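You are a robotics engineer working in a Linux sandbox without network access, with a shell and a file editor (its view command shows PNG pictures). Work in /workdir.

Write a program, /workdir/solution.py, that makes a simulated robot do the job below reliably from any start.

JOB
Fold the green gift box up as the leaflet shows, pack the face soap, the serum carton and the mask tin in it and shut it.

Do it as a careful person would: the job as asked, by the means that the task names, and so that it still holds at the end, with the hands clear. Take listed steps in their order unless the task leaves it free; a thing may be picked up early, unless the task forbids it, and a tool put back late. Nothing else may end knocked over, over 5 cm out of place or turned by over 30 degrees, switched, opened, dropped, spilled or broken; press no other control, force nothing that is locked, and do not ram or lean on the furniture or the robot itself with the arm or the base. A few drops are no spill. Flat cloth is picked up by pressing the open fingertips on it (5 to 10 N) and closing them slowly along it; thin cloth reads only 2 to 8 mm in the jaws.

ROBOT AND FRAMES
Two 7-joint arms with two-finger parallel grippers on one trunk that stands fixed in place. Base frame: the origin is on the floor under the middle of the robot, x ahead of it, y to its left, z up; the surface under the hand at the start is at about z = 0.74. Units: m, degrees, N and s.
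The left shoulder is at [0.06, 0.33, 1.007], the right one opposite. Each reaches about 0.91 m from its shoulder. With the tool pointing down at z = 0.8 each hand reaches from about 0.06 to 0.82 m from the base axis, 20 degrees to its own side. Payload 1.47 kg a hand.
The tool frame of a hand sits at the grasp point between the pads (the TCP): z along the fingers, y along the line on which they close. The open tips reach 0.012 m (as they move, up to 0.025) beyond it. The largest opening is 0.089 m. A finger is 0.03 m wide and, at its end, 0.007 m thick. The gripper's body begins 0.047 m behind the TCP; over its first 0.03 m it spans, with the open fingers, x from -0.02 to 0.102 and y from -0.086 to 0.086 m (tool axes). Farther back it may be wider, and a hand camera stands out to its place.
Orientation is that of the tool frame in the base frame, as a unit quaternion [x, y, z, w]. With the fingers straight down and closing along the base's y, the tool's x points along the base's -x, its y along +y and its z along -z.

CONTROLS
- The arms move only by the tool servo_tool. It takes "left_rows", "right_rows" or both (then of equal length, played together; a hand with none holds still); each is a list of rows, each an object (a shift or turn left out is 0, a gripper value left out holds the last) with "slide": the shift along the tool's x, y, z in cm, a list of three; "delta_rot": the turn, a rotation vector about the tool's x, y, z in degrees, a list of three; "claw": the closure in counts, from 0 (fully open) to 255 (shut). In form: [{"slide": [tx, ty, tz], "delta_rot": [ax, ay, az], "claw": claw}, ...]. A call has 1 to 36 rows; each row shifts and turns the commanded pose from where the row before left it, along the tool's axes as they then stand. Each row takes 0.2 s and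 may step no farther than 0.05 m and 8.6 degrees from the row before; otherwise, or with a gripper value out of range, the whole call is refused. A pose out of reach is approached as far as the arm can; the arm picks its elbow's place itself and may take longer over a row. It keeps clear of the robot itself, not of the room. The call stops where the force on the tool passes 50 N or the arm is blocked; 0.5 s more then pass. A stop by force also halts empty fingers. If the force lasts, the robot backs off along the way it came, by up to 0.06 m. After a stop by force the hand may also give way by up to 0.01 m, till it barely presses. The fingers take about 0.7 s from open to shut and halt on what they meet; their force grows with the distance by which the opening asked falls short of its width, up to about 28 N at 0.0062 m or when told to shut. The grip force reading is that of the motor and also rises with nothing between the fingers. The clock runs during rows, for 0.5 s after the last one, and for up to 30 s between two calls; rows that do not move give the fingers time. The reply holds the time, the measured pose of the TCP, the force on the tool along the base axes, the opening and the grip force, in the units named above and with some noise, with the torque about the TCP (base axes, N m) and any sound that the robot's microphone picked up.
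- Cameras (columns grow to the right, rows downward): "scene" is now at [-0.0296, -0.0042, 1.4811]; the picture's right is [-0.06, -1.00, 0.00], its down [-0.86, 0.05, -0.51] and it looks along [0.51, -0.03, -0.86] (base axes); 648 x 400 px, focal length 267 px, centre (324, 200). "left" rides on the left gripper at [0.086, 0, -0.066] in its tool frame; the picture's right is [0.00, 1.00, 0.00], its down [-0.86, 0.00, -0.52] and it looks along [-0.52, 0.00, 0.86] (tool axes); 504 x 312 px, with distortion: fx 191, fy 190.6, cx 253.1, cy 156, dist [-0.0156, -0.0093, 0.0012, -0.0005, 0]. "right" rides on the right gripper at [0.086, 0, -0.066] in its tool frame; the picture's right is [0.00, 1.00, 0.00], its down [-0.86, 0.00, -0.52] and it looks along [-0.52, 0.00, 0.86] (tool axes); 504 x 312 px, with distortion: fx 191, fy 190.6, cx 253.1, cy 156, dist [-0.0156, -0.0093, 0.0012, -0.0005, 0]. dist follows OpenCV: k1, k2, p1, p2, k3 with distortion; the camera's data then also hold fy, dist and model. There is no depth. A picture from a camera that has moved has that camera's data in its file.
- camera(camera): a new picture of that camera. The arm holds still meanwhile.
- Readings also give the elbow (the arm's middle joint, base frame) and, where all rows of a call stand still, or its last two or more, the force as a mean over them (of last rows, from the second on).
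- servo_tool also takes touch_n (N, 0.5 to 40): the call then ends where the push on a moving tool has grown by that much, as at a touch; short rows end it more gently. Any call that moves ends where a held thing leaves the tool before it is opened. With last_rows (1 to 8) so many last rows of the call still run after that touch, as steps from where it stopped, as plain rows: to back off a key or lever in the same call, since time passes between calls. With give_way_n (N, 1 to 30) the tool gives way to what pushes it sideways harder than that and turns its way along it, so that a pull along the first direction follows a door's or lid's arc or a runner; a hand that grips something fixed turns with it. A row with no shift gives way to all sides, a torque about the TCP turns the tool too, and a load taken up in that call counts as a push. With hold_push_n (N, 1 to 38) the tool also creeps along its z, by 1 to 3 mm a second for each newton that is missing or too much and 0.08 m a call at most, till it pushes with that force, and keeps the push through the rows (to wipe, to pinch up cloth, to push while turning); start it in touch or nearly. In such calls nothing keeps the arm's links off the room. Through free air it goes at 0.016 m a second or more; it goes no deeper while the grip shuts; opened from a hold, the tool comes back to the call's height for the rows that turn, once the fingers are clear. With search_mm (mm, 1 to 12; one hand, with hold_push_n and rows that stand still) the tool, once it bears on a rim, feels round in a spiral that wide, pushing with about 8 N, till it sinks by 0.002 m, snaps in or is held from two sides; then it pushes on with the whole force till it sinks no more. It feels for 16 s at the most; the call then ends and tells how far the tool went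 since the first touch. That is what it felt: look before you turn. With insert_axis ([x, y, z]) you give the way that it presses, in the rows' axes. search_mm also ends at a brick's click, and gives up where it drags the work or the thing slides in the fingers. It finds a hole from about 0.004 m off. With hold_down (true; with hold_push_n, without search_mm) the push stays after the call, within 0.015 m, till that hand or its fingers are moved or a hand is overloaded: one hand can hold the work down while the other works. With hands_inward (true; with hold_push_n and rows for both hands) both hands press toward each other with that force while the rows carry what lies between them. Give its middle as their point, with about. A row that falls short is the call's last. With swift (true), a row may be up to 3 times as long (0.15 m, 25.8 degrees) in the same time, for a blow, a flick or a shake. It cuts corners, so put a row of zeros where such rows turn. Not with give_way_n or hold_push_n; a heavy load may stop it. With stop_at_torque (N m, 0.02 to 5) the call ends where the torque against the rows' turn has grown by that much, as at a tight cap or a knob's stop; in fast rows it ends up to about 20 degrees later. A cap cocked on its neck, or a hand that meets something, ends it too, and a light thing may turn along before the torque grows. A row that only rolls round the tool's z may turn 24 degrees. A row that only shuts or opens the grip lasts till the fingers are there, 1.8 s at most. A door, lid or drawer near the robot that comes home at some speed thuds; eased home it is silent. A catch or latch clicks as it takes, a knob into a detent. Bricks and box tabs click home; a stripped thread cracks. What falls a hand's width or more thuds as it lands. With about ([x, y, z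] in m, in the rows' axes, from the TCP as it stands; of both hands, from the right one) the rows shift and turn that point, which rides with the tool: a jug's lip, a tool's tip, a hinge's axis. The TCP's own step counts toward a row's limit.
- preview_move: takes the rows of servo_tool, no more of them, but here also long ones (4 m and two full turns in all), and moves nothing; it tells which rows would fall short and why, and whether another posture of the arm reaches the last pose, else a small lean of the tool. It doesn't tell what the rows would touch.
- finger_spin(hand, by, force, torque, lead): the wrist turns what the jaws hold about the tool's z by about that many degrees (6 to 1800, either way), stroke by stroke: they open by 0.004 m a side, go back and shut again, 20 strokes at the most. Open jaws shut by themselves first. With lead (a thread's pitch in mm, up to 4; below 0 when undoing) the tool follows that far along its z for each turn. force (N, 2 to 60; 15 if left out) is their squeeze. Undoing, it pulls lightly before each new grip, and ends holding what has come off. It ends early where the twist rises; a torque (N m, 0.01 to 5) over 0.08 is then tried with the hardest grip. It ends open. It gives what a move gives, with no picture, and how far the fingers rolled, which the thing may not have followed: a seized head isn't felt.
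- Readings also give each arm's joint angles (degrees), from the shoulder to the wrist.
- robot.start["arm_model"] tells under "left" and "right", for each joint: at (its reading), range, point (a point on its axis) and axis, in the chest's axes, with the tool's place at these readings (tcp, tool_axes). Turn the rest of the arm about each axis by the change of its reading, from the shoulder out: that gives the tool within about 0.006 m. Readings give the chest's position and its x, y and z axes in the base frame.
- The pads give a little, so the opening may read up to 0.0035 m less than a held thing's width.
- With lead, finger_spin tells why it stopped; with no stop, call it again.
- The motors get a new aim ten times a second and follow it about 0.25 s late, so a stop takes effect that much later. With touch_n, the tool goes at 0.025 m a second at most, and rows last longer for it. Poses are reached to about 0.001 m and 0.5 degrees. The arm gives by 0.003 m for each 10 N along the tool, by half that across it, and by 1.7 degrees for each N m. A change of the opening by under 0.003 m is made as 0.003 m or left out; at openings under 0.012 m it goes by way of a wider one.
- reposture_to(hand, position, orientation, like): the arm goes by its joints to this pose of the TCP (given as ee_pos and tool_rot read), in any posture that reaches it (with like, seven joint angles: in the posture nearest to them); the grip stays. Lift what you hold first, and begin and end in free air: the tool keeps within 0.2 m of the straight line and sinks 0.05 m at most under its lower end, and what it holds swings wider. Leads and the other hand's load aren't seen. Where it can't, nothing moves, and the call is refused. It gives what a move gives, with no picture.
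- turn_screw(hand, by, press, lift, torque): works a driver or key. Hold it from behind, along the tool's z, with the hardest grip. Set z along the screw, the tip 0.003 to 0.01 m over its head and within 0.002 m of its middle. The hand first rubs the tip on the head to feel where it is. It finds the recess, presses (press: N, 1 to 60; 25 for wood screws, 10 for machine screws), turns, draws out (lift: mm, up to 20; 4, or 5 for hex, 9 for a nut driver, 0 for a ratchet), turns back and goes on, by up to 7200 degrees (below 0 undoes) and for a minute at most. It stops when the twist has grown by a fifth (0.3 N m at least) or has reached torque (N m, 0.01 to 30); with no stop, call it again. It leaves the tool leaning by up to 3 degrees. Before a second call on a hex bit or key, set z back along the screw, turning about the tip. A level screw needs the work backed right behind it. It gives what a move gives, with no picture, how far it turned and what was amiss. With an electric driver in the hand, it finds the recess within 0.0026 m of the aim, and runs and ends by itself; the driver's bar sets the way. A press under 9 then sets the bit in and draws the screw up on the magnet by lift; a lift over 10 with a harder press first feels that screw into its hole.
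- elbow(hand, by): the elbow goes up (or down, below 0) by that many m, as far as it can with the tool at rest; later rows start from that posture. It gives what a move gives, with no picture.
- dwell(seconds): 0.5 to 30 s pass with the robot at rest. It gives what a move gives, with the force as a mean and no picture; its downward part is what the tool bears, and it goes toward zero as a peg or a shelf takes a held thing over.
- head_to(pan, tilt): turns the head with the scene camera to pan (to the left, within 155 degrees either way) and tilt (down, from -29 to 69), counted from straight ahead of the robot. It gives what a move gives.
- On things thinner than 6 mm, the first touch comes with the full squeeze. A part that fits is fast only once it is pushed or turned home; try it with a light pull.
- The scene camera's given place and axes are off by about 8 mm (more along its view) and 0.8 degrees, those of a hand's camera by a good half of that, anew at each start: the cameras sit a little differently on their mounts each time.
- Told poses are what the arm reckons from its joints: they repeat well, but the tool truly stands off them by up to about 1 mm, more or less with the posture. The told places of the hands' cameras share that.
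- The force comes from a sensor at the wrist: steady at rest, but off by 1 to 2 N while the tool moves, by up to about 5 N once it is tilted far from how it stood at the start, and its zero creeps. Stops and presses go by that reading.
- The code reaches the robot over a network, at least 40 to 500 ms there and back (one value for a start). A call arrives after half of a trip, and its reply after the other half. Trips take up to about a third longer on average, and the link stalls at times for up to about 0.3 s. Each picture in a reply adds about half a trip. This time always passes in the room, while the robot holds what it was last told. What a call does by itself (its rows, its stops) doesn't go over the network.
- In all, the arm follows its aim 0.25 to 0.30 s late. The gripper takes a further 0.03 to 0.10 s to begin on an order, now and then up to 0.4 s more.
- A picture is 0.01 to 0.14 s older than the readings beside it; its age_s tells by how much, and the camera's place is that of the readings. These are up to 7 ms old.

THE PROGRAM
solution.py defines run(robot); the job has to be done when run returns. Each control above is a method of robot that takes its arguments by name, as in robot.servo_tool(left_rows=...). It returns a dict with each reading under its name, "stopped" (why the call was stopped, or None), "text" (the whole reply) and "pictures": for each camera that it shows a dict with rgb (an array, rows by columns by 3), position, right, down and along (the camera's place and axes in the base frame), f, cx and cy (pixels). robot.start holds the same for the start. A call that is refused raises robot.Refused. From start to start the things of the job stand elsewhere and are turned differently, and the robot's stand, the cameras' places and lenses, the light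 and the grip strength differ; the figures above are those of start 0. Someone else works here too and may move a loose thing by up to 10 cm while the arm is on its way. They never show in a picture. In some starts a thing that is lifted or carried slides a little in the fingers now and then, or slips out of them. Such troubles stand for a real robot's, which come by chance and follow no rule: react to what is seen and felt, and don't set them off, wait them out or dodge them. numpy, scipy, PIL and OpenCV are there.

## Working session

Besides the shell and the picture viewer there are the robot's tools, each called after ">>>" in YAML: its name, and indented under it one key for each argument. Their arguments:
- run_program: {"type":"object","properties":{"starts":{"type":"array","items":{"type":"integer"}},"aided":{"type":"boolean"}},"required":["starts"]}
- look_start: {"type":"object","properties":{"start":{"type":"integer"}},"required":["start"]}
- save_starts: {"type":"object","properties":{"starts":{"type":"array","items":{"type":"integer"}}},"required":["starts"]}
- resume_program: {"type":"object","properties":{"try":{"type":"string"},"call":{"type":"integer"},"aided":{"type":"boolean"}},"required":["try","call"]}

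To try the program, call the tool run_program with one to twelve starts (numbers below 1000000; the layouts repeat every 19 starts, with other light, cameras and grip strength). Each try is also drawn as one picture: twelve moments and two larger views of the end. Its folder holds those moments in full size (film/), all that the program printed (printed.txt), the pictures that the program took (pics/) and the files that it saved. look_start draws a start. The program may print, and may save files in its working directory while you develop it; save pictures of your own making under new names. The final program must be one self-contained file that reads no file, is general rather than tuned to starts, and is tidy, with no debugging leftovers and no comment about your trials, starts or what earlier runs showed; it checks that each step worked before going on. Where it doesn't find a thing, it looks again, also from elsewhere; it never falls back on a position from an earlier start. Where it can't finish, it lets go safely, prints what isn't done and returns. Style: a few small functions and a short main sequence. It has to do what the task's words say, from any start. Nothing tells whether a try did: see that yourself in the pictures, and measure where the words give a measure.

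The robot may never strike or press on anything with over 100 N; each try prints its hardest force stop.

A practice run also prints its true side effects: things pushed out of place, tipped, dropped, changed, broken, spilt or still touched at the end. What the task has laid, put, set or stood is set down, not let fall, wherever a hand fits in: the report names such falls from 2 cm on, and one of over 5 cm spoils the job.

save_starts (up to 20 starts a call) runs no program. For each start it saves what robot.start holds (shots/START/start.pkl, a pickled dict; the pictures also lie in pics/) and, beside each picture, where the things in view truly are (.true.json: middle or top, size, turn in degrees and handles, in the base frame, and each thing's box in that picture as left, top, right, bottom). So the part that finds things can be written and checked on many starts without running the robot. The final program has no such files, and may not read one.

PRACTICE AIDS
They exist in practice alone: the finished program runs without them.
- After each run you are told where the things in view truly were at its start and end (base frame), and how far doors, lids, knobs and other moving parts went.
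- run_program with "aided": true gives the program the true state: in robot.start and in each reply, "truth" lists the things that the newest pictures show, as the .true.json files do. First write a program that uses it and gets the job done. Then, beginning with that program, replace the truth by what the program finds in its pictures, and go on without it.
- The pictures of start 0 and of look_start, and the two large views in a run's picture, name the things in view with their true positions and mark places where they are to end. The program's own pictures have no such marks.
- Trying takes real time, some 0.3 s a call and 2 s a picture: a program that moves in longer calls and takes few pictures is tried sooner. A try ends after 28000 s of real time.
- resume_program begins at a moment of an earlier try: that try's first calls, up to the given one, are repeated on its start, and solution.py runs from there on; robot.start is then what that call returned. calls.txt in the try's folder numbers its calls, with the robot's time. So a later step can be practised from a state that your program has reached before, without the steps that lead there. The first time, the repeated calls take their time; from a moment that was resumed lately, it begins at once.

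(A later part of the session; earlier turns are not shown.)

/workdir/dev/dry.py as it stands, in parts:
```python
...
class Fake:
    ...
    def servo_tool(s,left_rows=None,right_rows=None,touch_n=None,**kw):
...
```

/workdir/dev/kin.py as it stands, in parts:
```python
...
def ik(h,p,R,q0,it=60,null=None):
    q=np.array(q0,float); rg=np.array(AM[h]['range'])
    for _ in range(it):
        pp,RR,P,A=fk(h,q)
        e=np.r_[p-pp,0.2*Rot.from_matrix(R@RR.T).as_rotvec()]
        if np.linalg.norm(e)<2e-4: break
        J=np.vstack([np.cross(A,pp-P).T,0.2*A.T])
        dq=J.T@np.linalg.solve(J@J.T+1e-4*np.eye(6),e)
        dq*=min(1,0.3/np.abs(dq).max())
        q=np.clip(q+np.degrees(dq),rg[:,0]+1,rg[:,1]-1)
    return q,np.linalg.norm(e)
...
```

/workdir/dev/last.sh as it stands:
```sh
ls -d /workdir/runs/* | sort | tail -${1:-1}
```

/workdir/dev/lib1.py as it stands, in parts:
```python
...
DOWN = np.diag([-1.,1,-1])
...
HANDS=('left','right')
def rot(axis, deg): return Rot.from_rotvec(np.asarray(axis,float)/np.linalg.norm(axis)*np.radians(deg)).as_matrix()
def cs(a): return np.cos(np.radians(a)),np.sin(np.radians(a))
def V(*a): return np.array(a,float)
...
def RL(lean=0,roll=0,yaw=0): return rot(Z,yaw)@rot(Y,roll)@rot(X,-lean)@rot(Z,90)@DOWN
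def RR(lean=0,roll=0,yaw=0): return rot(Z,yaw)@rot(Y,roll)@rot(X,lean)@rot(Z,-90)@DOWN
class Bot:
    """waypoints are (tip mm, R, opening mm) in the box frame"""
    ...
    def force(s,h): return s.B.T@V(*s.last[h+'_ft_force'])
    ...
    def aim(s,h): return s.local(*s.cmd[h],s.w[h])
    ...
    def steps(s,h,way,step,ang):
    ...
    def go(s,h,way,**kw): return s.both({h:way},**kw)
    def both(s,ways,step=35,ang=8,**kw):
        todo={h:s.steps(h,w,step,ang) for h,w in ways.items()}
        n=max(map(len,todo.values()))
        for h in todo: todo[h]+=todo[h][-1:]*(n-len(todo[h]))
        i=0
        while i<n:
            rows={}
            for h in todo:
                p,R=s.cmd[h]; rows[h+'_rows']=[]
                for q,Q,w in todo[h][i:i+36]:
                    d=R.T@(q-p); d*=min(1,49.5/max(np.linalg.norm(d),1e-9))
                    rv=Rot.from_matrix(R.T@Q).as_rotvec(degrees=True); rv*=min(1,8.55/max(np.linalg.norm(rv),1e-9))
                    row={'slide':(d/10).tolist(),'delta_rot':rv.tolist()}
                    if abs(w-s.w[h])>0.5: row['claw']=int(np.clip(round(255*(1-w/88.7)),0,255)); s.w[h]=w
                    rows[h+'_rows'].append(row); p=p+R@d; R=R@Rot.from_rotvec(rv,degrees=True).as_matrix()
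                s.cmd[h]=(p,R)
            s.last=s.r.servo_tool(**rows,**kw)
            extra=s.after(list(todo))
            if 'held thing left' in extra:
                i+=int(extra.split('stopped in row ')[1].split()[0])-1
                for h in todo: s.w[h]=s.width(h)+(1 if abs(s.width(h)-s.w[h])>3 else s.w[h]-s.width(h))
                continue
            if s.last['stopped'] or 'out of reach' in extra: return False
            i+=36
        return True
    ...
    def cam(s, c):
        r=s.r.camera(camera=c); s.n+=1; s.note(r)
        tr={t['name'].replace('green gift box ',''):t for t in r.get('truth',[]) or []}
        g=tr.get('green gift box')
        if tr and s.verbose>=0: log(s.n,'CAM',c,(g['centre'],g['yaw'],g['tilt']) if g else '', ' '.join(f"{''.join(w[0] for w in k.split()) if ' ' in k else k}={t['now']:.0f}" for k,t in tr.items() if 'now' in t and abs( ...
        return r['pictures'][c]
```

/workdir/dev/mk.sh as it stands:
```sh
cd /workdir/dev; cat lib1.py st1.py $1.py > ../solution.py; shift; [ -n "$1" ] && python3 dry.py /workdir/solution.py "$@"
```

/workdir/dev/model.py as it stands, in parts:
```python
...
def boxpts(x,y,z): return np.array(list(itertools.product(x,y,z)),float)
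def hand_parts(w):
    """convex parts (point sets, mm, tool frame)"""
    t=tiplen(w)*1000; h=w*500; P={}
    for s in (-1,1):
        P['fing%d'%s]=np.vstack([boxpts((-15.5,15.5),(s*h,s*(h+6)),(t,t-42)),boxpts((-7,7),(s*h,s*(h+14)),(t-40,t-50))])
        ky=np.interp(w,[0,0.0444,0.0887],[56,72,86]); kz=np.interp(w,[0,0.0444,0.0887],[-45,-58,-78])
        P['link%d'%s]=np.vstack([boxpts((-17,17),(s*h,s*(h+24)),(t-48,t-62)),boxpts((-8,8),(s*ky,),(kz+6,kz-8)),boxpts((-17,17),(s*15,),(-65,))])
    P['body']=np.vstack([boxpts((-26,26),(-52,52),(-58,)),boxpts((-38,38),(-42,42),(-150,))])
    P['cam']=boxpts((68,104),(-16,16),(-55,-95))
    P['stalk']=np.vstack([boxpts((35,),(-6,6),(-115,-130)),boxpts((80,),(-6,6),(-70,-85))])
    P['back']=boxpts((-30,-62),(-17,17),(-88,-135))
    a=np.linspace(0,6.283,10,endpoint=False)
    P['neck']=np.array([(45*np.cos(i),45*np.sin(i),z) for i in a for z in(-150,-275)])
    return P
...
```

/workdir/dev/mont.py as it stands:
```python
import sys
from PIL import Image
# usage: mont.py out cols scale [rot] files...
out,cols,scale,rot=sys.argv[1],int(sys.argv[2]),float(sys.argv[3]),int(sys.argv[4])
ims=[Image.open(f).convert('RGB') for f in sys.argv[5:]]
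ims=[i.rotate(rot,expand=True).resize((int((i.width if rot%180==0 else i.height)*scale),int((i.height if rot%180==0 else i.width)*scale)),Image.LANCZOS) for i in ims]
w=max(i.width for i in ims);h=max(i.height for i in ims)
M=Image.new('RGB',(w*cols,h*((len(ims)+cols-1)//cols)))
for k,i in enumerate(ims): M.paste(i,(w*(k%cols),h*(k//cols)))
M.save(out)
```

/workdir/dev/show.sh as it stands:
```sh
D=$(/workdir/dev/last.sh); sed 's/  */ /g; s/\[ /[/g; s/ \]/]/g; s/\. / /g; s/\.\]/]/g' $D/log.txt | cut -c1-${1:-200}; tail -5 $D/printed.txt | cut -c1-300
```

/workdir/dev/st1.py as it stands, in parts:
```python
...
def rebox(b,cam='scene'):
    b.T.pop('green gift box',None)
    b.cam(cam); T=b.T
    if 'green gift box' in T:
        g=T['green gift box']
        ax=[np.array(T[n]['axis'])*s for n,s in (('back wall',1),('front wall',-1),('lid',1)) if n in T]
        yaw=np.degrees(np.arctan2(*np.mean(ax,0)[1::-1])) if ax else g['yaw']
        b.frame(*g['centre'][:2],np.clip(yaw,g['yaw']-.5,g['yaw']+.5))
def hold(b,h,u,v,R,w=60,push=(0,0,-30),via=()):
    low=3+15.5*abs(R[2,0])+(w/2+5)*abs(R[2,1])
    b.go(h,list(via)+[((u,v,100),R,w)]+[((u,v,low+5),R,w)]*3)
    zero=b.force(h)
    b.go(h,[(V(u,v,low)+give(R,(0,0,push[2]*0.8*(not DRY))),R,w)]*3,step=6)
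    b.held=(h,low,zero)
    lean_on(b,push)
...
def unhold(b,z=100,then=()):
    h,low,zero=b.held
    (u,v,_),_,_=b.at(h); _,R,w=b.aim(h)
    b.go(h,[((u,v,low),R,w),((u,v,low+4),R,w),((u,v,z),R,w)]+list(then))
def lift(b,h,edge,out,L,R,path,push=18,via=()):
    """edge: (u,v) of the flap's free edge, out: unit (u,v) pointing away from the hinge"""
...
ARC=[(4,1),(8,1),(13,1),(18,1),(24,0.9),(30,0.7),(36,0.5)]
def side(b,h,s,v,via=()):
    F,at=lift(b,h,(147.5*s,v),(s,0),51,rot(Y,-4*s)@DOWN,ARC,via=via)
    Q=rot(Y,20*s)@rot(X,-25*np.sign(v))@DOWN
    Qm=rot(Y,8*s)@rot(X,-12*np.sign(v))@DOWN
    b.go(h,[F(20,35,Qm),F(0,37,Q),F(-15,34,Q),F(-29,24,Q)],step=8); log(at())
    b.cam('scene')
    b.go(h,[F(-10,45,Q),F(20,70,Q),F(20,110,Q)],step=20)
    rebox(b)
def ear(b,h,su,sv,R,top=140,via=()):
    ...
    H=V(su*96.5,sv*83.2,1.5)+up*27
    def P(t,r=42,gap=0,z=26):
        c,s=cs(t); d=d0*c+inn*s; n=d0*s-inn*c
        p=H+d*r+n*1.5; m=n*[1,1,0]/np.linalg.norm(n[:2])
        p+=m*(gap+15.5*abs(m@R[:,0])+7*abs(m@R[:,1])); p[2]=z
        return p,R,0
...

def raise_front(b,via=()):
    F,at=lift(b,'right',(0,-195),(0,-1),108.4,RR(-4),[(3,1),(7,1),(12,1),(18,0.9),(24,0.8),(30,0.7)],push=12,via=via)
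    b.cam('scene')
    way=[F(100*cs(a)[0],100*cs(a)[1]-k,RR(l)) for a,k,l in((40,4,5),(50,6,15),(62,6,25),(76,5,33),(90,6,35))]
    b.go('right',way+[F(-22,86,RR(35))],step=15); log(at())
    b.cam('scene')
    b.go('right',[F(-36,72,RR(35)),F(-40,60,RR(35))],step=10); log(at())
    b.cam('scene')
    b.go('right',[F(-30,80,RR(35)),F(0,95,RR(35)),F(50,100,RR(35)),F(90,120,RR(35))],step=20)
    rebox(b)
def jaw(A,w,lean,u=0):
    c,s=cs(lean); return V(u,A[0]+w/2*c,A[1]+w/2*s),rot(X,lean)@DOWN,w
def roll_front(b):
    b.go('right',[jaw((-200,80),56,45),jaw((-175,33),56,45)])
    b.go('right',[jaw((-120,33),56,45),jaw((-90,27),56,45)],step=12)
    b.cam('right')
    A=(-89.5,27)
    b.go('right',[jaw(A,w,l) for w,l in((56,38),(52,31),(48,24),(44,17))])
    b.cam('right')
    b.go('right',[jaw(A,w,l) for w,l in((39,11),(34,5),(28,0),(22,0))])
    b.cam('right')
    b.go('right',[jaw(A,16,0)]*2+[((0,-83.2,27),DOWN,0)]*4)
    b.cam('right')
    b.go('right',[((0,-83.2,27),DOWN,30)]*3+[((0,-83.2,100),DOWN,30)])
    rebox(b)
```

View /workdir/tmp/a.png

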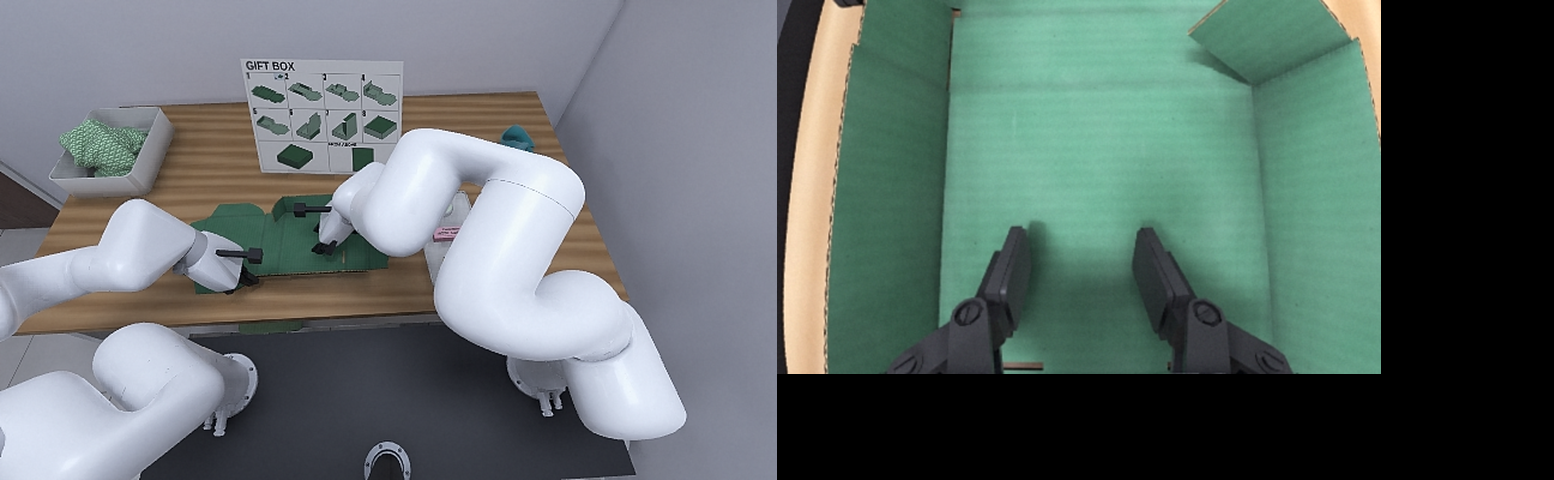

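```bash
cd /workdir/dev; python3 - <<'EOF'
s=open('model.py').read()
s=s.replace("np.vstack([boxpts((-15.5,15.5),(s*h,s*(h+6)),(t,t-42)),boxpts((-7,7),(s*h,s*(h+14)),(t-40,t-50))])","np.vstack([boxpts((-15.5,15.5),(s*h,s*(h+5)),(t,t-42)),boxpts((-14,14),(s*h,s*(h+28)),(t-50,))])")
open('model.py','w').write(s)
s=open('kin.py').read()
s=s.replace("""        dq*=min(1,0.3""","""        g=np.radians(np.clip(rg[:,0]+25-q,0,None)-np.clip(q-rg[:,1]+25,0,None))*0.3
        dq+=g-np.linalg.pinv(J)@(J@g)
        dq*=min(1,0.3""")
open('kin.py','w').write(s)
s=open('lib1.py').read()
s=s.replace("""            s.last=s.r.servo_tool(**rows,**kw)
""","""            idle={h:s.aim(h) for h in HANDS if h not in todo}
            s.last=s.r.servo_tool(**rows,**kw)
""").replace("""                continue
""","""                for h in idle: todo[h]=s.steps(h,[idle[h]],99,99)*n
                continue
""")
open('lib1.py','w').write(s)
s=open('st1.py').read()
s=s.replace("def hold(b,h,u,v,R,w=60,","def hold(b,h,u,v,R,w=0,")
s=s.replace("gap=0,z=26","gap=0,z=30").replace("gap=16","gap=26").replace("+7*abs(m@R[:,1])","+12*abs(m@R[:,1])")
s=s[:s.index("def raise_front")]+'''
def raise_front(b,via=()):
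    F,at=lift(b,'right',(0,-195),(0,-1),108.4,RR(-4),[(3,1),(7,1),(12,1),(18,0.9),(24,0.8),(30,0.7)],push=12,via=via)
    way=[F(100*cs(a)[0],100*cs(a)[1]-k,RR(l)) for a,k,l in((40,4,5),(50,6,15))]
    way+=[((0,v,z),rot(X,l)@DOWN,0) for v,z,l in ((-100,85,30),(-62,85,25),(-44,72,20),(-38,55,15),(-40,42,15),(-44,33,15))]
    b.go('right',way,step=15)
    b.cam('right')
    b.go('right',[((0,v,z),rot(X,l)@DOWN,0) for v,z,l in ((-38,55,15),(-50,85,25),(-90,115,35),(-170,110,45))],step=20)
    rebox(b)
def jaw(A,w,lean,u=0):
    c,s=cs(lean); return V(u,A[0]+w/2*c,A[1]+w/2*s),rot(X,lean)@DOWN,w
def roll_front(b):
    b.go('right',[jaw((-195,50),76,50),jaw((-150,26),76,50)])
    A=(-87,24)
    b.go('right',[jaw((-110,24),76,50),jaw(A,76,50)],step=12)
    b.cam('right')
    b.go('right',[jaw(A,w,l) for w,l in((70,50),(64,48),(58,45),(52,40),(46,35))])
    b.cam('right')
    b.go('right',[jaw(A,w,l) for w,l in((42,28),(38,21),(34,14),(28,7))])
    b.cam('right')
    b.go('right',[jaw(A,22,0),jaw((-88,24),16,0)]+[((0,-83.2,24),DOWN,0)]*4)
    b.cam('right')
    b.go('right',[((0,-83.2,24),DOWN,30)]*3+[((0,-83.2,100),DOWN,30)])
    rebox(b)
'''
open('st1.py','w').write(s)
EOF
cat > e15.py <<'EOF'
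def run(robot):
    b = Bot(robot); rebox(b); b.verbose=0
    hold(b,'left',10,10,RL(35),push=(-8,0,-33),via=[((10,20,200),DOWN,0),((10,20,150),RL(35),0)])
    side(b,'right',-1,-25,via=[((-150,-200,150),DOWN,0)])
    b.go('right',[((-100,-250,150),DOWN,0)])
    unhold(b,then=[((100,200,150),DOWN,0)])
    rebox(b)
    hold(b,'right',-15,-10,RR(35),push=(8,0,-33),via=[((0,-150,150),RR(20),0)])
    side(b,'left',1,25)
    b.go('left',[((130,130,120),RL(10),0)])
    unhold(b,z=20)
    hold(b,'right',0,-50,RR(35),push=(0,0,-15))
    ear(b,'left',1,1,RL(10))
    ear(b,'left',-1,1,RL(5),via=[((0,160,120),RL(5),0)])
    b.go('left',[((0,200,130),RL(20),0)])
    unhold(b,then=[((0,-150,130),RR(20),0)])
    hold(b,'left',0,55,RL(35),push=(0,-4,-30))
    ear(b,'right',1,-1,RR(20),via=[((120,-130,120),RR(20),0)])
    ear(b,'right',-1,-1,RR(20),via=[((0,-160,120),RR(20),0)])
    b.verbose=1
    raise_front(b,via=[((0,-200,120),RR(10),0)])
    roll_front(b)
EOF
sh mk.sh e15 0 11 17
```

```text
0 
11 l-reach -17 @34; r-reach -31 @68,70
17 lfing-leaflet 5 @17,18,19
```

>>> run_program:
  starts: [0]
  aided: true

```text
start 0: the program ran to its end; ended at 152 s after 82 calls; force stops 0; side effects: giftbox is still touched; picture: runs/019_start0/film.png
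truly, at the start (base frame, m): green gift box middle [0.404, 0.169, 0.741], turned 0.0 degrees; face soap middle [0.313, -0.203, 0.754], turned -78.0 degrees; green gift box inside top [0.404, 0.171, 0.743], turned 0.0 degrees; serum carton middle [0.398, -0.194, 0.755], turned -89.0 degrees; mask tin middle [0.482, -0.184, 0.754], turned -84.0 degrees; gift box leaflet middle [0.73, 0.128, 0.873], turned -95.0 degrees; green gift box right side middle [0.526, 0.168, 0.741], turned to 0.0 degrees (shut 90.0, open 0.0); green gift box right back ear middle [0.527, 0.28, 0.741], turned to 0.0 degrees (shut 90.0, open 0.0); green gift box right front ear middle [0.525, 0.056, 0.741], turned to -0.0 degrees (shut 90.0, open 0.0); green gift box back wall middle [0.405, 0.281, 0.741], turned to -0.0 degrees (shut 90.0, open 0.0); white goods tray middle [0.398, -0.194, 0.745], turned -84.0 degrees; green gift box right lid wing middle [0.518, 0.391, 0.741], turned to 0.0 degrees (shut 90.0, open 0.0); green gift box front wall middle [0.403, 0.057, 0.741], turned to -0.0 degrees (shut 90.0, open 0.0); green gift box lid middle [0.406, 0.388, 0.741], turned to 0.0 degrees (shut 90.0, open 0.0); green gift box wall top middle [0.403, 0.028, 0.741], turned to -0.0 degrees (shut 90.0, open 0.0); towel middle [0.622, -0.438, 0.761], its own corners [[0.533, -0.406, 0.743], [0.656, -0.481, 0.743], [0.767, -0.458, 0.743], [0.54, -0.37, 0.743]], 26% lying open
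truly, at the end (base frame, m): green gift box middle [0.404, 0.17, 0.741], turned 0.0 degrees; face soap middle [0.313, -0.203, 0.754], turned -78.0 degrees; green gift box inside top [0.404, 0.172, 0.743], turned 0.0 degrees; serum carton middle [0.398, -0.194, 0.755], turned -89.0 degrees; mask tin middle [0.482, -0.184, 0.754], turned -84.0 degrees; green gift box back wall middle [0.404, 0.282, 0.742], turned to 0.3 degrees (shut 90.0, open 0.0); green gift box right back ear middle [0.486, 0.263, 0.775], turned to 69.6 degrees (shut 90.0, open 0.0); green gift box left back ear middle [0.323, 0.263, 0.775], turned to 69.3 degrees (shut 90.0, open 0.0); green gift box left front ear middle [0.324, 0.076, 0.775], turned to 68.8 degrees (shut 90.0, open 0.0); green gift box right front ear middle [0.486, 0.076, 0.776], turned to 67.6 degrees (shut 90.0, open 0.0); green gift box front wall middle [0.405, 0.058, 0.742], turned to 1.3 degrees (shut 90.0, open 0.0); green gift box right side middle [0.511, 0.17, 0.765], turned to 67.3 degrees (shut 90.0, open 0.0); green gift box left side middle [0.298, 0.17, 0.765], turned to 67.7 degrees (shut 90.0, open 0.0); green gift box wall top middle [0.405, 0.029, 0.743], turned to 5.7 degrees (shut 90.0, open 0.0); green gift box inner wall middle [0.405, 0.001, 0.746], turned to -1.2 degrees (shut 90.0, open 0.0); green gift box lid middle [0.404, 0.389, 0.742], turned to -0.3 degrees (shut 90.0, open 0.0)
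truly, parts that move: green gift box right side turns from 90 (shut) to 0 (open) degrees: 0 at the start, 0 to 135.3 on the way, 67.3 at the end; green gift box right back ear turns from 90 (shut) to 0 (open) degrees: 0 at the start, -1.5 to 135.3 on the way, 69.6 at the end; green gift box right front ear turns from 90 (shut) to 0 (open) degrees: -0 at the start, -1.5 to 130.9 on the way, 67.6 at the end; green gift box back wall turns from 90 (shut) to 0 (open) degrees: -0 at the start, -0 to 0.3 on the way, 0.3 at the end; green gift box right lid wing turns from 90 (shut) to 0 (open) degrees: 0 at the start, 0 to 0 on the way, 0 at the end; green gift box front wall turns from 90 (shut) to 0 (open) degrees: -0 at the start, -0 to 17.5 on the way, 1.3 at the end; green gift box lid turns from 90 (shut) to 0 (open) degrees: 0 at the start, -0.3 to 0 on the way, -0.3 at the end; green gift box wall top turns from 90 (shut) to 0 (open) degrees: -0 at the start, -0 to 13.4 on the way, 5.7 at the end
```

```bash
cd /workdir/dev; sh show.sh; D=$(./last.sh); python3 mont.py ../tmp/a.png 3 1.0 180 $(ls $D/pics/*right.png | tail -5)
```

```text
1 CAM scene ([0.404, 0.169, 0.741], 0.0, 0) 
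 engaged [51 -0.1] d -0.9 c 13.6 z -1.1
 lifted [43.7 27.1] [-11.2 -0.7 1.3]
[-24 24.8]
13 CAM scene ([0.405, 0.17, 0.741], 0.0, 0) ls=136 lfe=-3 lbe=-3
15 CAM scene ([0.405, 0.17, 0.741], 0.0, 0) ls=70 lfe=-1 lbe=-1
18 CAM scene ([0.404, 0.169, 0.741], -1.0, 0) lfe=-1
 engaged [51 1.4] d -1.3 c 11.3 z -2.7
 lifted [41.6 30] [10.7 1.8 1.8]
[-25.7 27]
28 CAM scene ([0.404, 0.17, 0.741], 0.0, 0) rs=135 rbe=-2 ls=70 lfe=-1 rfe=-2 lbe=-1
30 CAM scene ([0.404, 0.17, 0.741], 0.0, 0) ls=70 rs=70 lfe=-1 rbe=-1 rfe=-1 lbe=-1
39 CAM scene ([0.404, 0.17, 0.741], 0.0, 0) rbe=135 rs=70 lfe=-1 rfe=-1 ls=70
41 CAM scene ([0.404, 0.17, 0.741], 0.0, 0) rbe=70 lfe=-1 rfe=-1 ls=70 rs=67
44 CAM scene ([0.404, 0.17, 0.741], 0.0, 0) lbe=134 ls=72 lfe=-1 rfe=-1 rs=67 rbe=70
46 CAM scene ([0.404, 0.17, 0.741], 0.0, 0) lbe=69 lfe=-1 rfe=-1 ls=68 rs=67
55 CAM scene ([0.404, 0.17, 0.741], 0.0, 0) rfe=131 rbe=70 lbe=69 rs=71 ls=68 lfe=-1
57 CAM scene ([0.404, 0.17, 0.741], 0.0, 0) rbe=70 lbe=69 rfe=68 rs=67 ls=68
60 CAM scene ([0.404, 0.17, 0.741], 0.0, 0) lfe=133 rbe=70 lbe=69 ls=72 rs=67 rfe=68
62 CAM scene ([0.404, 0.17, 0.741], 0.0, 0) rbe=70 lbe=69 lfe=69 rs=67 ls=68 rfe=68
63 R [-0.7 -219.4 6.2] e [-0.6 -1 0.1] F [-0.1 0.2 0] w 0.0 
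64 R [-0.6 -219.2 0.8] e [-0.5 -0.8 1.2] F [-1.2 -1.1 2.4] w 0.0 
65 R [-0.4 -208.5 0.9] e [-0.3 -6.2 1.3] F [-2.7 -9.7 6] w 0.0 
66 R [-0.4 -208.3 0.9] e [-0.3 -7.7 1.3] F [-1.8 -12.6 6.5] w 0.0 
 engaged [108.4 -0.4] d -2.1 c 8.0 z -1.5
67 R [-0.7 -192.3 53.5] e [-0.6 -4 -0.3] F [-0.8 -5.6 1.3] w 0.0 
 lifted [92.4 52.3] [-0.7 -5.8 1.3]
68 R [-0.9 -44.6 33.8] e [-0.8 -0.6 0.8] F [0.3 0.2 -0.6] w 0.0 
69 CAM right ([0.404, 0.17, 0.741], 0.0, 0) fw=1 rbe=70 lbe=69 lfe=69 rfe=68 wt=6 ls=68 rs=67 iw=-1
70 R [-0.7 -170.5 111.4] e [-0.7 -0.6 1.4] F [0.3 0.5 -1.4] w 0.0 
71 CAM scene ([0.404, 0.17, 0.741], 0.0, 0) rbe=70 lbe=69 iw=-1 rs=67 ls=68 wt=6 fw=1 lfe=69 rfe=68
72 R [-1.1 -126.5 55.8] e [-1.1 -0.9 0.8] F [0.3 0.6 -1.4] w 76.0 
73 R [-0.5 -63.2 54.1] e [-0.5 -0.6 1.1] F [0.4 0.3 -1.6] w 76.0 
74 CAM right ([0.404, 0.17, 0.741], 0.0, 0) fw=1 rbe=70 lbe=69 lfe=69 rfe=68 wt=6 iw=-1 rs=67 ls=68
75 R [-0.4 -69.5 38] e [-0.4 -1.3 0.7] F [0.1 -0.1 -1.5] w 46.4 
76 CAM right ([0.404, 0.17, 0.741], 0.0, 0) fw=1 wt=6 lfe=69 rbe=70 lbe=69 rfe=68 iw=-1 rs=67 ls=68
77 R [-0.6 -73.6 26.2] e [-0.6 -0.6 0.5] F [-0.3 0 -0.5] w 27.5 
78 CAM right ([0.404, 0.17, 0.741], 0.0, 0) fw=1 wt=6 lfe=69 rbe=70 rfe=68 lbe=69 iw=-1 rs=67 ls=68
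79 R [-1 -83.9 24.8] e [-1.1 -0.8 0.8] F [-0.3 0.4 -0.3] w 0.0 
80 CAM right ([0.404, 0.17, 0.741], 0.0, 0) fw=1 wt=6 lfe=69 rbe=70 rfe=68 lbe=69 iw=-1 rs=67 ls=68
81 R [-1.3 -84.2 100.1] e [-1.3 -1 0.2] F [-0.1 0.2 -0.3] w 29.9 
82 CAM scene ([0.404, 0.17, 0.741], 0.0, 0) rbe=70 lbe=69 lfe=69 rfe=68 fw=1 rs=67 ls=68 wt=6 iw=-1
```

View /workdir/tmp/a.png

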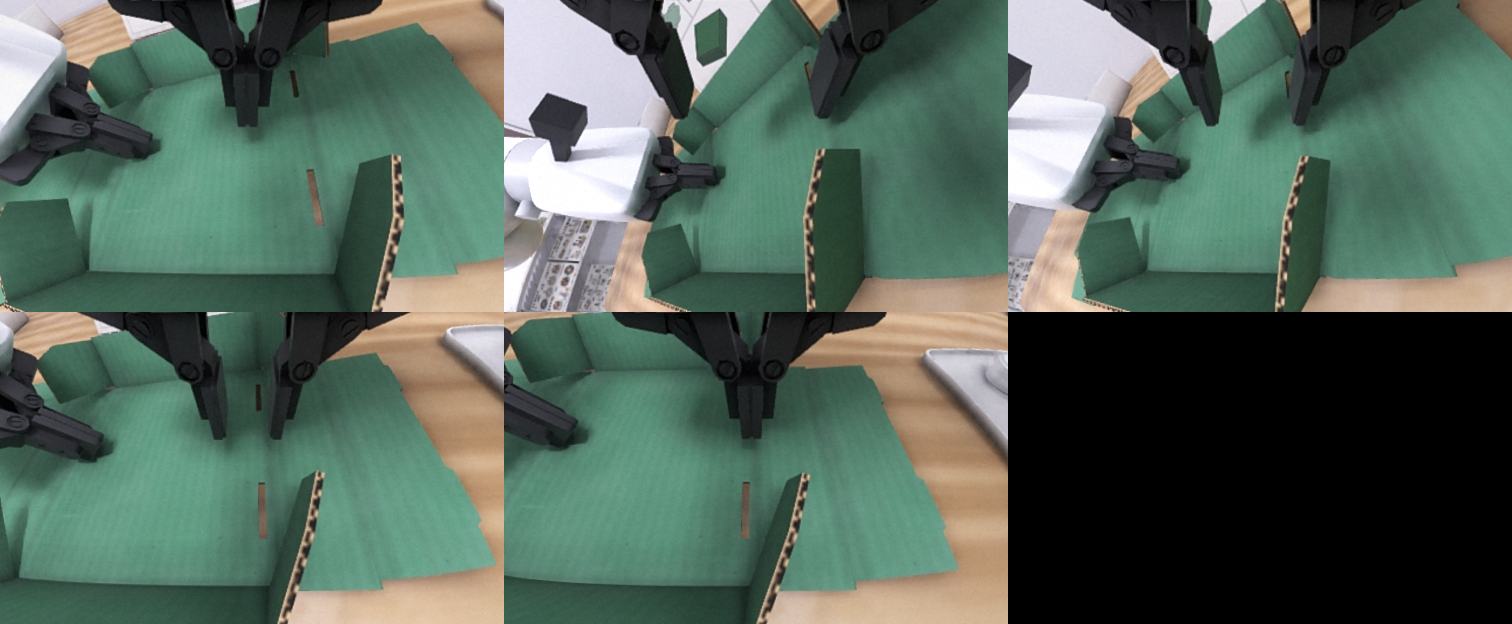

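```bash
cd /workdir/dev; python3 - <<'EOF'
s=open('st1.py').read()
s=s.replace("""    way=[F(100*cs(a)[0],100*cs(a)[1]-k,RR(l)) for a,k,l in((40,4,5),(50,6,15))]
""","""    b.go('right',[F(84,62),F(100,62),F(120,45),F(120,8),F(120,1.5)],step=20)
    b.cam('scene')
    way=[F(110,1.5),F(101,1.5)]+[F(r*cs(a)[0],r*cs(a)[1]-k,RR(l)) for a,r,k,l in((5,101,0,-3),(11,101,1,-2),(18,101,2,0),(25,101,4,2),(32,100,6,5),(41,99,7,10),(52,98,8,15))]
""")
open('st1.py','w').write(s)
EOF
cat > e16.py <<'EOF'
def run(robot):
    b = Bot(robot); rebox(b); b.verbose=1
    raise_front(b,via=[((0,-200,120),RR(10),0)])
    roll_front(b)
EOF
sh mk.sh e16
```

```text
(no output)
```

>>> resume_program:
  try: "019_start0"
  call: 61
  aided: true

```text
start 0: the program ran to its end; ended at 154 s after 22 calls; force stops 0; side effects: giftbox is still touched; picture: runs/020_start0/film.png
truly, at the start (base frame, m): green gift box middle [0.404, 0.169, 0.741], turned 0.0 degrees; face soap middle [0.313, -0.203, 0.754], turned -78.0 degrees; green gift box inside top [0.404, 0.171, 0.743], turned 0.0 degrees; serum carton middle [0.398, -0.194, 0.755], turned -89.0 degrees; mask tin middle [0.482, -0.184, 0.754], turned -84.0 degrees; gift box leaflet middle [0.73, 0.128, 0.873], turned -95.0 degrees; green gift box right side middle [0.526, 0.168, 0.741], turned to 0.0 degrees (shut 90.0, open 0.0); green gift box right back ear middle [0.527, 0.28, 0.741], turned to 0.0 degrees (shut 90.0, open 0.0); green gift box right front ear middle [0.525, 0.056, 0.741], turned to -0.0 degrees (shut 90.0, open 0.0); green gift box back wall middle [0.405, 0.281, 0.741], turned to -0.0 degrees (shut 90.0, open 0.0); white goods tray middle [0.398, -0.194, 0.745], turned -84.0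 degrees; green gift box right lid wing middle [0.518, 0.391, 0.741], turned to 0.0 degrees (shut 90.0, open 0.0); green gift box front wall middle [0.403, 0.057, 0.741], turned to -0.0 degrees (shut 90.0, open 0.0); green gift box lid middle [0.406, 0.388, 0.741], turned to 0.0 degrees (shut 90.0, open 0.0); green gift box wall top middle [0.403, 0.028, 0.741], turned to -0.0 degrees (shut 90.0, open 0.0); towel middle [0.622, -0.438, 0.761], its own corners [[0.533, -0.406, 0.743], [0.656, -0.481, 0.743], [0.767, -0.458, 0.743], [0.54, -0.37, 0.743]], 26% lying open
truly, at the end (base frame, m): green gift box middle [0.404, 0.17, 0.741], turned 0.0 degrees; face soap middle [0.313, -0.203, 0.754], turned -78.0 degrees; green gift box inside top [0.404, 0.172, 0.743], turned 0.0 degrees; serum carton middle [0.398, -0.194, 0.755], turned -89.0 degrees; mask tin middle [0.482, -0.184, 0.754], turned -84.0 degrees; green gift box back wall middle [0.404, 0.282, 0.742], turned to 0.4 degrees (shut 90.0, open 0.0); green gift box right back ear middle [0.486, 0.264, 0.775], turned to 69.6 degrees (shut 90.0, open 0.0); green gift box left back ear middle [0.323, 0.263, 0.775], turned to 69.2 degrees (shut 90.0, open 0.0); green gift box left front ear middle [0.324, 0.076, 0.775], turned to 68.7 degrees (shut 90.0, open 0.0); green gift box right front ear middle [0.486, 0.076, 0.775], turned to 67.5 degrees (shut 90.0, open 0.0); green gift box right side middle [0.511, 0.17, 0.765], turned to 67.3 degrees (shut 90.0, open 0.0); green gift box front wall middle [0.405, 0.058, 0.742], turned to -0.0 degrees (shut 90.0, open 0.0); green gift box left side middle [0.298, 0.17, 0.765], turned to 67.7 degrees (shut 90.0, open 0.0); green gift box wall top middle [0.405, 0.029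, 0.742], turned to 7.1 degrees (shut 90.0, open 0.0); green gift box inner wall middle [0.405, 0.001, 0.746], turned to 1.7 degrees (shut 90.0, open 0.0); green gift box lid middle [0.404, 0.389, 0.742], turned to -0.4 degrees (shut 90.0, open 0.0)
truly, parts that move: green gift box right side turns from 90 (shut) to 0 (open) degrees: 0 at the start, 0 to 135.3 on the way, 67.3 at the end; green gift box right back ear turns from 90 (shut) to 0 (open) degrees: 0 at the start, -1.5 to 135.3 on the way, 69.6 at the end; green gift box right front ear turns from 90 (shut) to 0 (open) degrees: -0 at the start, -1.5 to 130.9 on the way, 67.5 at the end; green gift box back wall turns from 90 (shut) to 0 (open) degrees: -0 at the start, -0 to 0.4 on the way, 0.4 at the end; green gift box right lid wing turns from 90 (shut) to 0 (open) degrees: 0 at the start, 0 to 0 on the way, 0 at the end; green gift box front wall turns from 90 (shut) to 0 (open) degrees: -0 at the start, -0 to 0.2 on the way, -0 at the end; green gift box lid turns from 90 (shut) to 0 (open) degrees: 0 at the start, -0.4 to 0 on the way, -0.4 at the end; green gift box wall top turns from 90 (shut) to 0 (open) degrees: -0 at the start, -0 to 7.1 on the way, 7.1 at the end
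```

```bash
cd /workdir/dev; sh show.sh; D=$(./last.sh); python3 mont.py ../tmp/a.png 3 1.0 180 $(ls $D/pics/*right.png | tail -5)
```

```text
1 CAM scene ([0.404, 0.17, 0.741], 0.0, 0) rbe=70 lbe=69 lfe=69 rs=67 ls=68 rfe=68
2 R [0.2 -218 6.7] e [0.2 0.4 0.6] F [0 0.2 0.1] w 0.0 
3 R [-0.3 -218.2 0.9] e [-0.3 0.2 1.3] F [-0.8 -0.5 1.6] w 0.0 
4 R [0.9 -208.2 1] e [0.9 -6 1.7] F [-1.7 -11.1 6] w 0.0 
 engaged [108.4 -0.2] d -2.2 c 6.2 z -1.8
5 R [0 -189.2 54.1] e [0 0.1 0.6] F [0 0.1 -0.1] w 0.0 
 lifted [89.3 53] [0 -0.1 -0.2]
6 R [-0.3 -219.6 3.1] e [-0.3 0.1 0.5] F [-0.1 0.3 0] w 0.0 
7 CAM scene ([0.404, 0.17, 0.741], 0.0, 0) rbe=70 lbe=69 rs=67 ls=68 lfe=69 rfe=68
8 R [-0.5 -44 33.9] e [-0.4 -0.1 0.9] F [-0.2 0 -0.5] w 0.0 
9 CAM right ([0.404, 0.17, 0.741], 0.0, 0) rbe=70 lbe=69 lfe=69 rfe=68 wt=7 ls=68 rs=67 iw=2
10 R [-0.4 -169.9 111.1] e [-0.4 0.1 1.1] F [0.3 0.5 -1.4] w 0.0 
11 CAM scene ([0.404, 0.17, 0.741], 0.0, 0) rbe=70 lbe=69 iw=2 rs=67 ls=68 wt=7 lfe=69 rfe=68
12 R [0.2 -125.6 55.5] e [0.2 -0.1 0.4] F [0.5 0.3 -1.4] w 76.0 
13 R [0.1 -62.2 53.7] e [0.1 0.3 0.6] F [0.2 1 -1.5] w 76.0 
14 CAM right ([0.404, 0.17, 0.741], 0.0, 0) rbe=70 lbe=69 lfe=69 rfe=68 wt=7 iw=2 rs=67 ls=68
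15 R [0.4 -68.2 37.7] e [0.4 0 0.4] F [0.2 0.1 -1.3] w 46.4 
16 CAM right ([0.404, 0.17, 0.741], 0.0, 0) wt=7 rbe=70 lfe=69 rfe=68 lbe=69 iw=2 rs=67 ls=68
17 R [0.3 -73 26.7] e [0.3 0 1] F [0.3 -0.5 -0.4] w 27.5 
18 CAM right ([0.404, 0.17, 0.741], 0.0, 0) wt=7 lfe=69 rbe=70 rfe=68 lbe=69 iw=2 rs=67 ls=68
19 R [-0.2 -83.5 24.5] e [-0.2 -0.3 0.5] F [-0.2 0.2 0] w 0.0 
20 CAM right ([0.404, 0.17, 0.741], 0.0, 0) wt=7 lfe=69 rbe=70 rfe=68 lbe=69 iw=2 rs=67 ls=68
21 R [-0.1 -83 100.3] e [-0.1 0.2 0.4] F [-0.2 0.3 0] w 29.9 
22 CAM scene ([0.404, 0.17, 0.741], 0.0, 0) rbe=70 lbe=69 lfe=69 rfe=68 rs=67 ls=68 wt=7 iw=2
```

View /workdir/tmp/a.png

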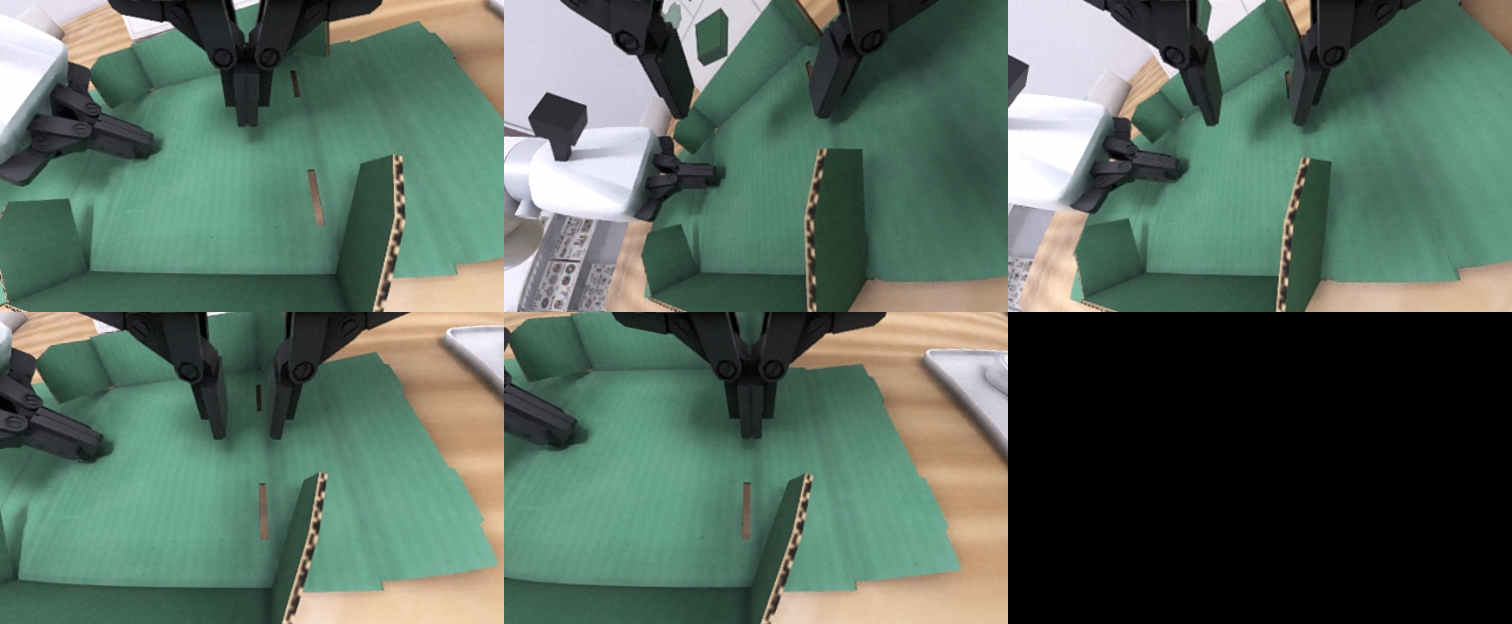

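```bash
cd /workdir/dev; python3 - <<'EOF'
s=open('st1.py').read()
a=s.index("def raise_front"); e=s.index("    b.go('right',way,step=15)")
s=s[:a]+'''def raise_front(b,via=()):
    F,at=lift(b,'right',(0,-195),(0,-1),57,RR(-4),ARC,via=via)
    b.cam('scene')
    way=[F(30,35,RR(5)),F(15,38,RR(15))]
    way+=[((0,v,z),rot(X,l)@DOWN,0) for v,z,l in ((-112,62,30),(-97,76,30),(-70,78,28),(-52,67,22),(-42,52,15),(-42,40,15),(-45,32,15))]
'''+s[e:]
open('st1.py','w').write(s)
EOF
sh mk.sh e16
```

```text
(no output)
```

>>> resume_program:
  try: "019_start0"
  call: 61
  aided: true

```text
start 0: the program ran to its end; ended at 152 s after 22 calls; force stops 0; side effects: giftbox is still touched; picture: runs/021_start0/film.png
truly, at the start (base frame, m): green gift box middle [0.404, 0.169, 0.741], turned 0.0 degrees; face soap middle [0.313, -0.203, 0.754], turned -78.0 degrees; green gift box inside top [0.404, 0.171, 0.743], turned 0.0 degrees; serum carton middle [0.398, -0.194, 0.755], turned -89.0 degrees; mask tin middle [0.482, -0.184, 0.754], turned -84.0 degrees; gift box leaflet middle [0.73, 0.128, 0.873], turned -95.0 degrees; green gift box right side middle [0.526, 0.168, 0.741], turned to 0.0 degrees (shut 90.0, open 0.0); green gift box right back ear middle [0.527, 0.28, 0.741], turned to 0.0 degrees (shut 90.0, open 0.0); green gift box right front ear middle [0.525, 0.056, 0.741], turned to -0.0 degrees (shut 90.0, open 0.0); green gift box back wall middle [0.405, 0.281, 0.741], turned to -0.0 degrees (shut 90.0, open 0.0); white goods tray middle [0.398, -0.194, 0.745], turned -84.0 degrees; green gift box right lid wing middle [0.518, 0.391, 0.741], turned to 0.0 degrees (shut 90.0, open 0.0); green gift box front wall middle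 [0.403, 0.057, 0.741], turned to -0.0 degrees (shut 90.0, open 0.0); green gift box lid middle [0.406, 0.388, 0.741], turned to 0.0 degrees (shut 90.0, open 0.0); green gift box wall top middle [0.403, 0.028, 0.741], turned to -0.0 degrees (shut 90.0, open 0.0); towel middle [0.622, -0.438, 0.761], its own corners [[0.533, -0.406, 0.743], [0.656, -0.481, 0.743], [0.767, -0.458, 0.743], [0.54, -0.37, 0.743]], 26% lying open
truly, at the end (base frame, m): green gift box middle [0.405, 0.171, 0.741], turned 0.0 degrees; face soap middle [0.313, -0.203, 0.754], turned -78.0 degrees; green gift box inside top [0.405, 0.173, 0.743], turned 0.0 degrees; serum carton middle [0.398, -0.194, 0.755], turned -89.0 degrees; mask tin middle [0.482, -0.184, 0.754], turned -84.0 degrees; green gift box back wall middle [0.404, 0.284, 0.742], turned to 0.4 degrees (shut 90.0, open 0.0); green gift box inner wall middle [0.406, 0.06, 0.815], turned to 20.4 degrees (shut 90.0, open 0.0); green gift box right back ear middle [0.486, 0.265, 0.775], turned to 69.6 degrees (shut 90.0, open 0.0); green gift box wall top middle [0.406, 0.055, 0.787], turned to 26.6 degrees (shut 90.0, open 0.0); green gift box left back ear middle [0.323, 0.264, 0.775], turned to 69.2 degrees (shut 90.0, open 0.0); green gift box front wall middle [0.406, 0.07, 0.763], turned to 55.0 degrees (shut 90.0, open 0.0); green gift box left front ear middle [0.326, 0.086, 0.776], turned to 87.5 degrees (shut 90.0, open 0.0); green gift box right front ear middle [0.485, 0.087, 0.776], turned to 87.4 degrees (shut 90.0, open 0.0); green gift box right side middle [0.511, 0.172, 0.765], turned to 67.3 degrees (shut 90.0, open 0.0); green gift box left side middle [0.299, 0.171, 0.765], turned to 67.7 degrees (shut 90.0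, open 0.0); green gift box lid middle [0.403, 0.391, 0.742], turned to -0.4 degrees (shut 90.0, open 0.0)
truly, parts that move: green gift box right side turns from 90 (shut) to 0 (open) degrees: 0 at the start, 0 to 67.3 on the way, 67.3 at the end; green gift box right back ear turns from 90 (shut) to 0 (open) degrees: 0 at the start, 0 to 69.7 on the way, 69.6 at the end; green gift box right front ear turns from 90 (shut) to 0 (open) degrees: -0 at the start, -0 to 167.1 on the way, 87.4 at the end; green gift box back wall turns from 90 (shut) to 0 (open) degrees: -0 at the start, -0 to 0.4 on the way, 0.4 at the end; green gift box right lid wing turns from 90 (shut) to 0 (open) degrees: 0 at the start, 0 to 0 on the way, -0 at the end; green gift box front wall turns from 90 (shut) to 0 (open) degrees: -0 at the start, -0 to 108 on the way, 55 at the end; green gift box lid turns from 90 (shut) to 0 (open) degrees: 0 at the start, -0.4 to 0 on the way, -0.4 at the end; green gift box wall top turns from 90 (shut) to 0 (open) degrees: -0 at the start, -0 to 66.9 on the way, 26.6 at the end
```

```bash
cd /workdir/dev; sh show.sh; D=$(./last.sh); python3 mont.py ../tmp/a.png 3 1.0 180 $(ls $D/pics/*right.png | tail -5)
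```

```text
1 CAM scene ([0.404, 0.17, 0.741], 0.0, 0) rbe=70 lbe=69 lfe=69 rs=67 ls=68 rfe=68
2 R [0 -218.4 6.4] e [0 -0 0.3] F [-0.2 0.2 0] w 0.0 
3 R [0.4 -217.9 0.8] e [0.4 0.5 1.3] F [0.5 -0.6 1.6] w 0.0 
4 R [-0 -208 1.1] e [0.1 -9.9 1.7] F [-3.9 -15.4 8.7] w 0.0 
5 R [0.3 -207.5 1.1] e [0.4 -11.2 1.7] F [-4.3 -18 9.5] w 0.0 
 engaged [57 -0.3] d -3.0 c 11.6 z -1.8
6 R [0.4 -199.6 32.2] e [0.5 -8.5 -0.7] F [-1.1 -12.4 3.2] w 0.0 
 lifted [49.1 30.9] [-0.9 -12.6 3.2]
7 CAM scene ([0.405, 0.171, 0.741], 0.0, 0) iw=14 wt=14 rbe=70 lbe=69 fw=3 rs=67 ls=68 lfe=69 rfe=68
8 R [1 -38.1 42.3] e [0.8 6.6 10.2] F [-0.8 4.9 11.3] w 0.0 
9 CAM right ([0.405, 0.172, 0.741], 0.0, 0) wt=67 iw=39 fw=108 rbe=70 lbe=69 lfe=167 rfe=167 ls=64 rs=64
10 R [-0.5 -170.1 111.1] e [-0.7 -0.1 1.1] F [0.3 0.1 -1.5] w 0.0 
11 CAM scene ([0.405, 0.172, 0.741], 0.0, 0) rbe=70 lbe=69 iw=22 wt=32 rs=61 ls=61 fw=55 lfe=88 rfe=88
12 R [0.4 -125.4 55.8] e [0.4 0.2 0.7] F [0.6 -0.1 -1] w 76.3 
13 R [0.6 -64.1 54] e [0.5 -1.3 0.8] F [-0 -2.7 -0.4] w 76.8 
14 CAM right ([0.405, 0.172, 0.741], 0.0, 0) iw=22 wt=31 fw=88 rfe=101 rbe=70 lfe=101 lbe=69 rs=63 ls=63
15 R [0.7 -66.2 47.3] e [0.6 3.8 7] F [-0.6 1.6 9.7] w 64.8 
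16 CAM right ([0.405, 0.172, 0.741], 0.0, 0) iw=44 wt=36 fw=80 rfe=104 rbe=70 lfe=104 lbe=69 rs=64 ls=64
17 R [1.3 -72.7 33.5] e [1.2 0.6 5.4] F [-0.6 -2.6 3] w 50.8 
18 CAM right ([0.405, 0.171, 0.741], 0.0, 0) wt=31 iw=22 fw=80 rfe=89 lfe=89 rbe=70 lbe=69 rs=67 ls=68
19 R [0.9 -81.8 29.4] e [0.8 1.4 5.4] F [-1.6 -1.6 7.2] w 31.6 
20 CAM right ([0.405, 0.171, 0.741], 0.0, 0) wt=18 iw=20 fw=85 rfe=89 lfe=88 rbe=70 lbe=69 rs=67 ls=68
21 R [0.2 -83.1 99.8] e [0.1 -0 -0.1] F [0.1 -0.1 -0.4] w 29.9 
22 CAM scene ([0.405, 0.171, 0.741], 0.0, 0) iw=20 rbe=70 wt=27 lbe=69 fw=55 lfe=88 rfe=87 rs=67 ls=68
```

```bash
cd /workdir/dev; cat > e17.py <<'EOF'
def run(robot):
    b = Bot(robot); rebox(b); b.verbose=0
    hold(b,'left',10,10,RL(35),push=(-8,0,-33),via=[((10,20,200),DOWN,0),((10,20,150),RL(35),0)])
    h,s,v='right',-1,-25
    F,at=lift(b,h,(147.5*s,v),(s,0),51,rot(Y,-4*s)@DOWN,ARC,via=[((-150,-200,150),DOWN,0)])
    Q=rot(Y,20*s)@rot(X,-25*np.sign(v))@DOWN
    Qm=rot(Y,8*s)@rot(X,-12*np.sign(v))@DOWN
    Qe=rot(X,-25*np.sign(v))@DOWN
    b.go(h,[F(20,35,Qm),F(0,37,Q),F(-15,34,Q),F(-30,30,Qe)],step=8)
    b.verbose=1
    for z in (20,14,9,5,1):
        b.go(h,[F(-38,z+8,Qe)]+[F(-40,z,Qe)]*3,step=8); b.cam('left')
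        if np.linalg.norm(b.force(h))>30: break
        b.go(h,[F(-38,35,Qe),F(-10,55,Q),F(20,70,Q)],step=20); b.cam('left')
        b.go(h,[F(30,45,Q),F(0,37,Q),F(-15,34,Q),F(-30,30,Qe)],step=15)
EOF
sh mk.sh e17 0
```

```text
0 
```

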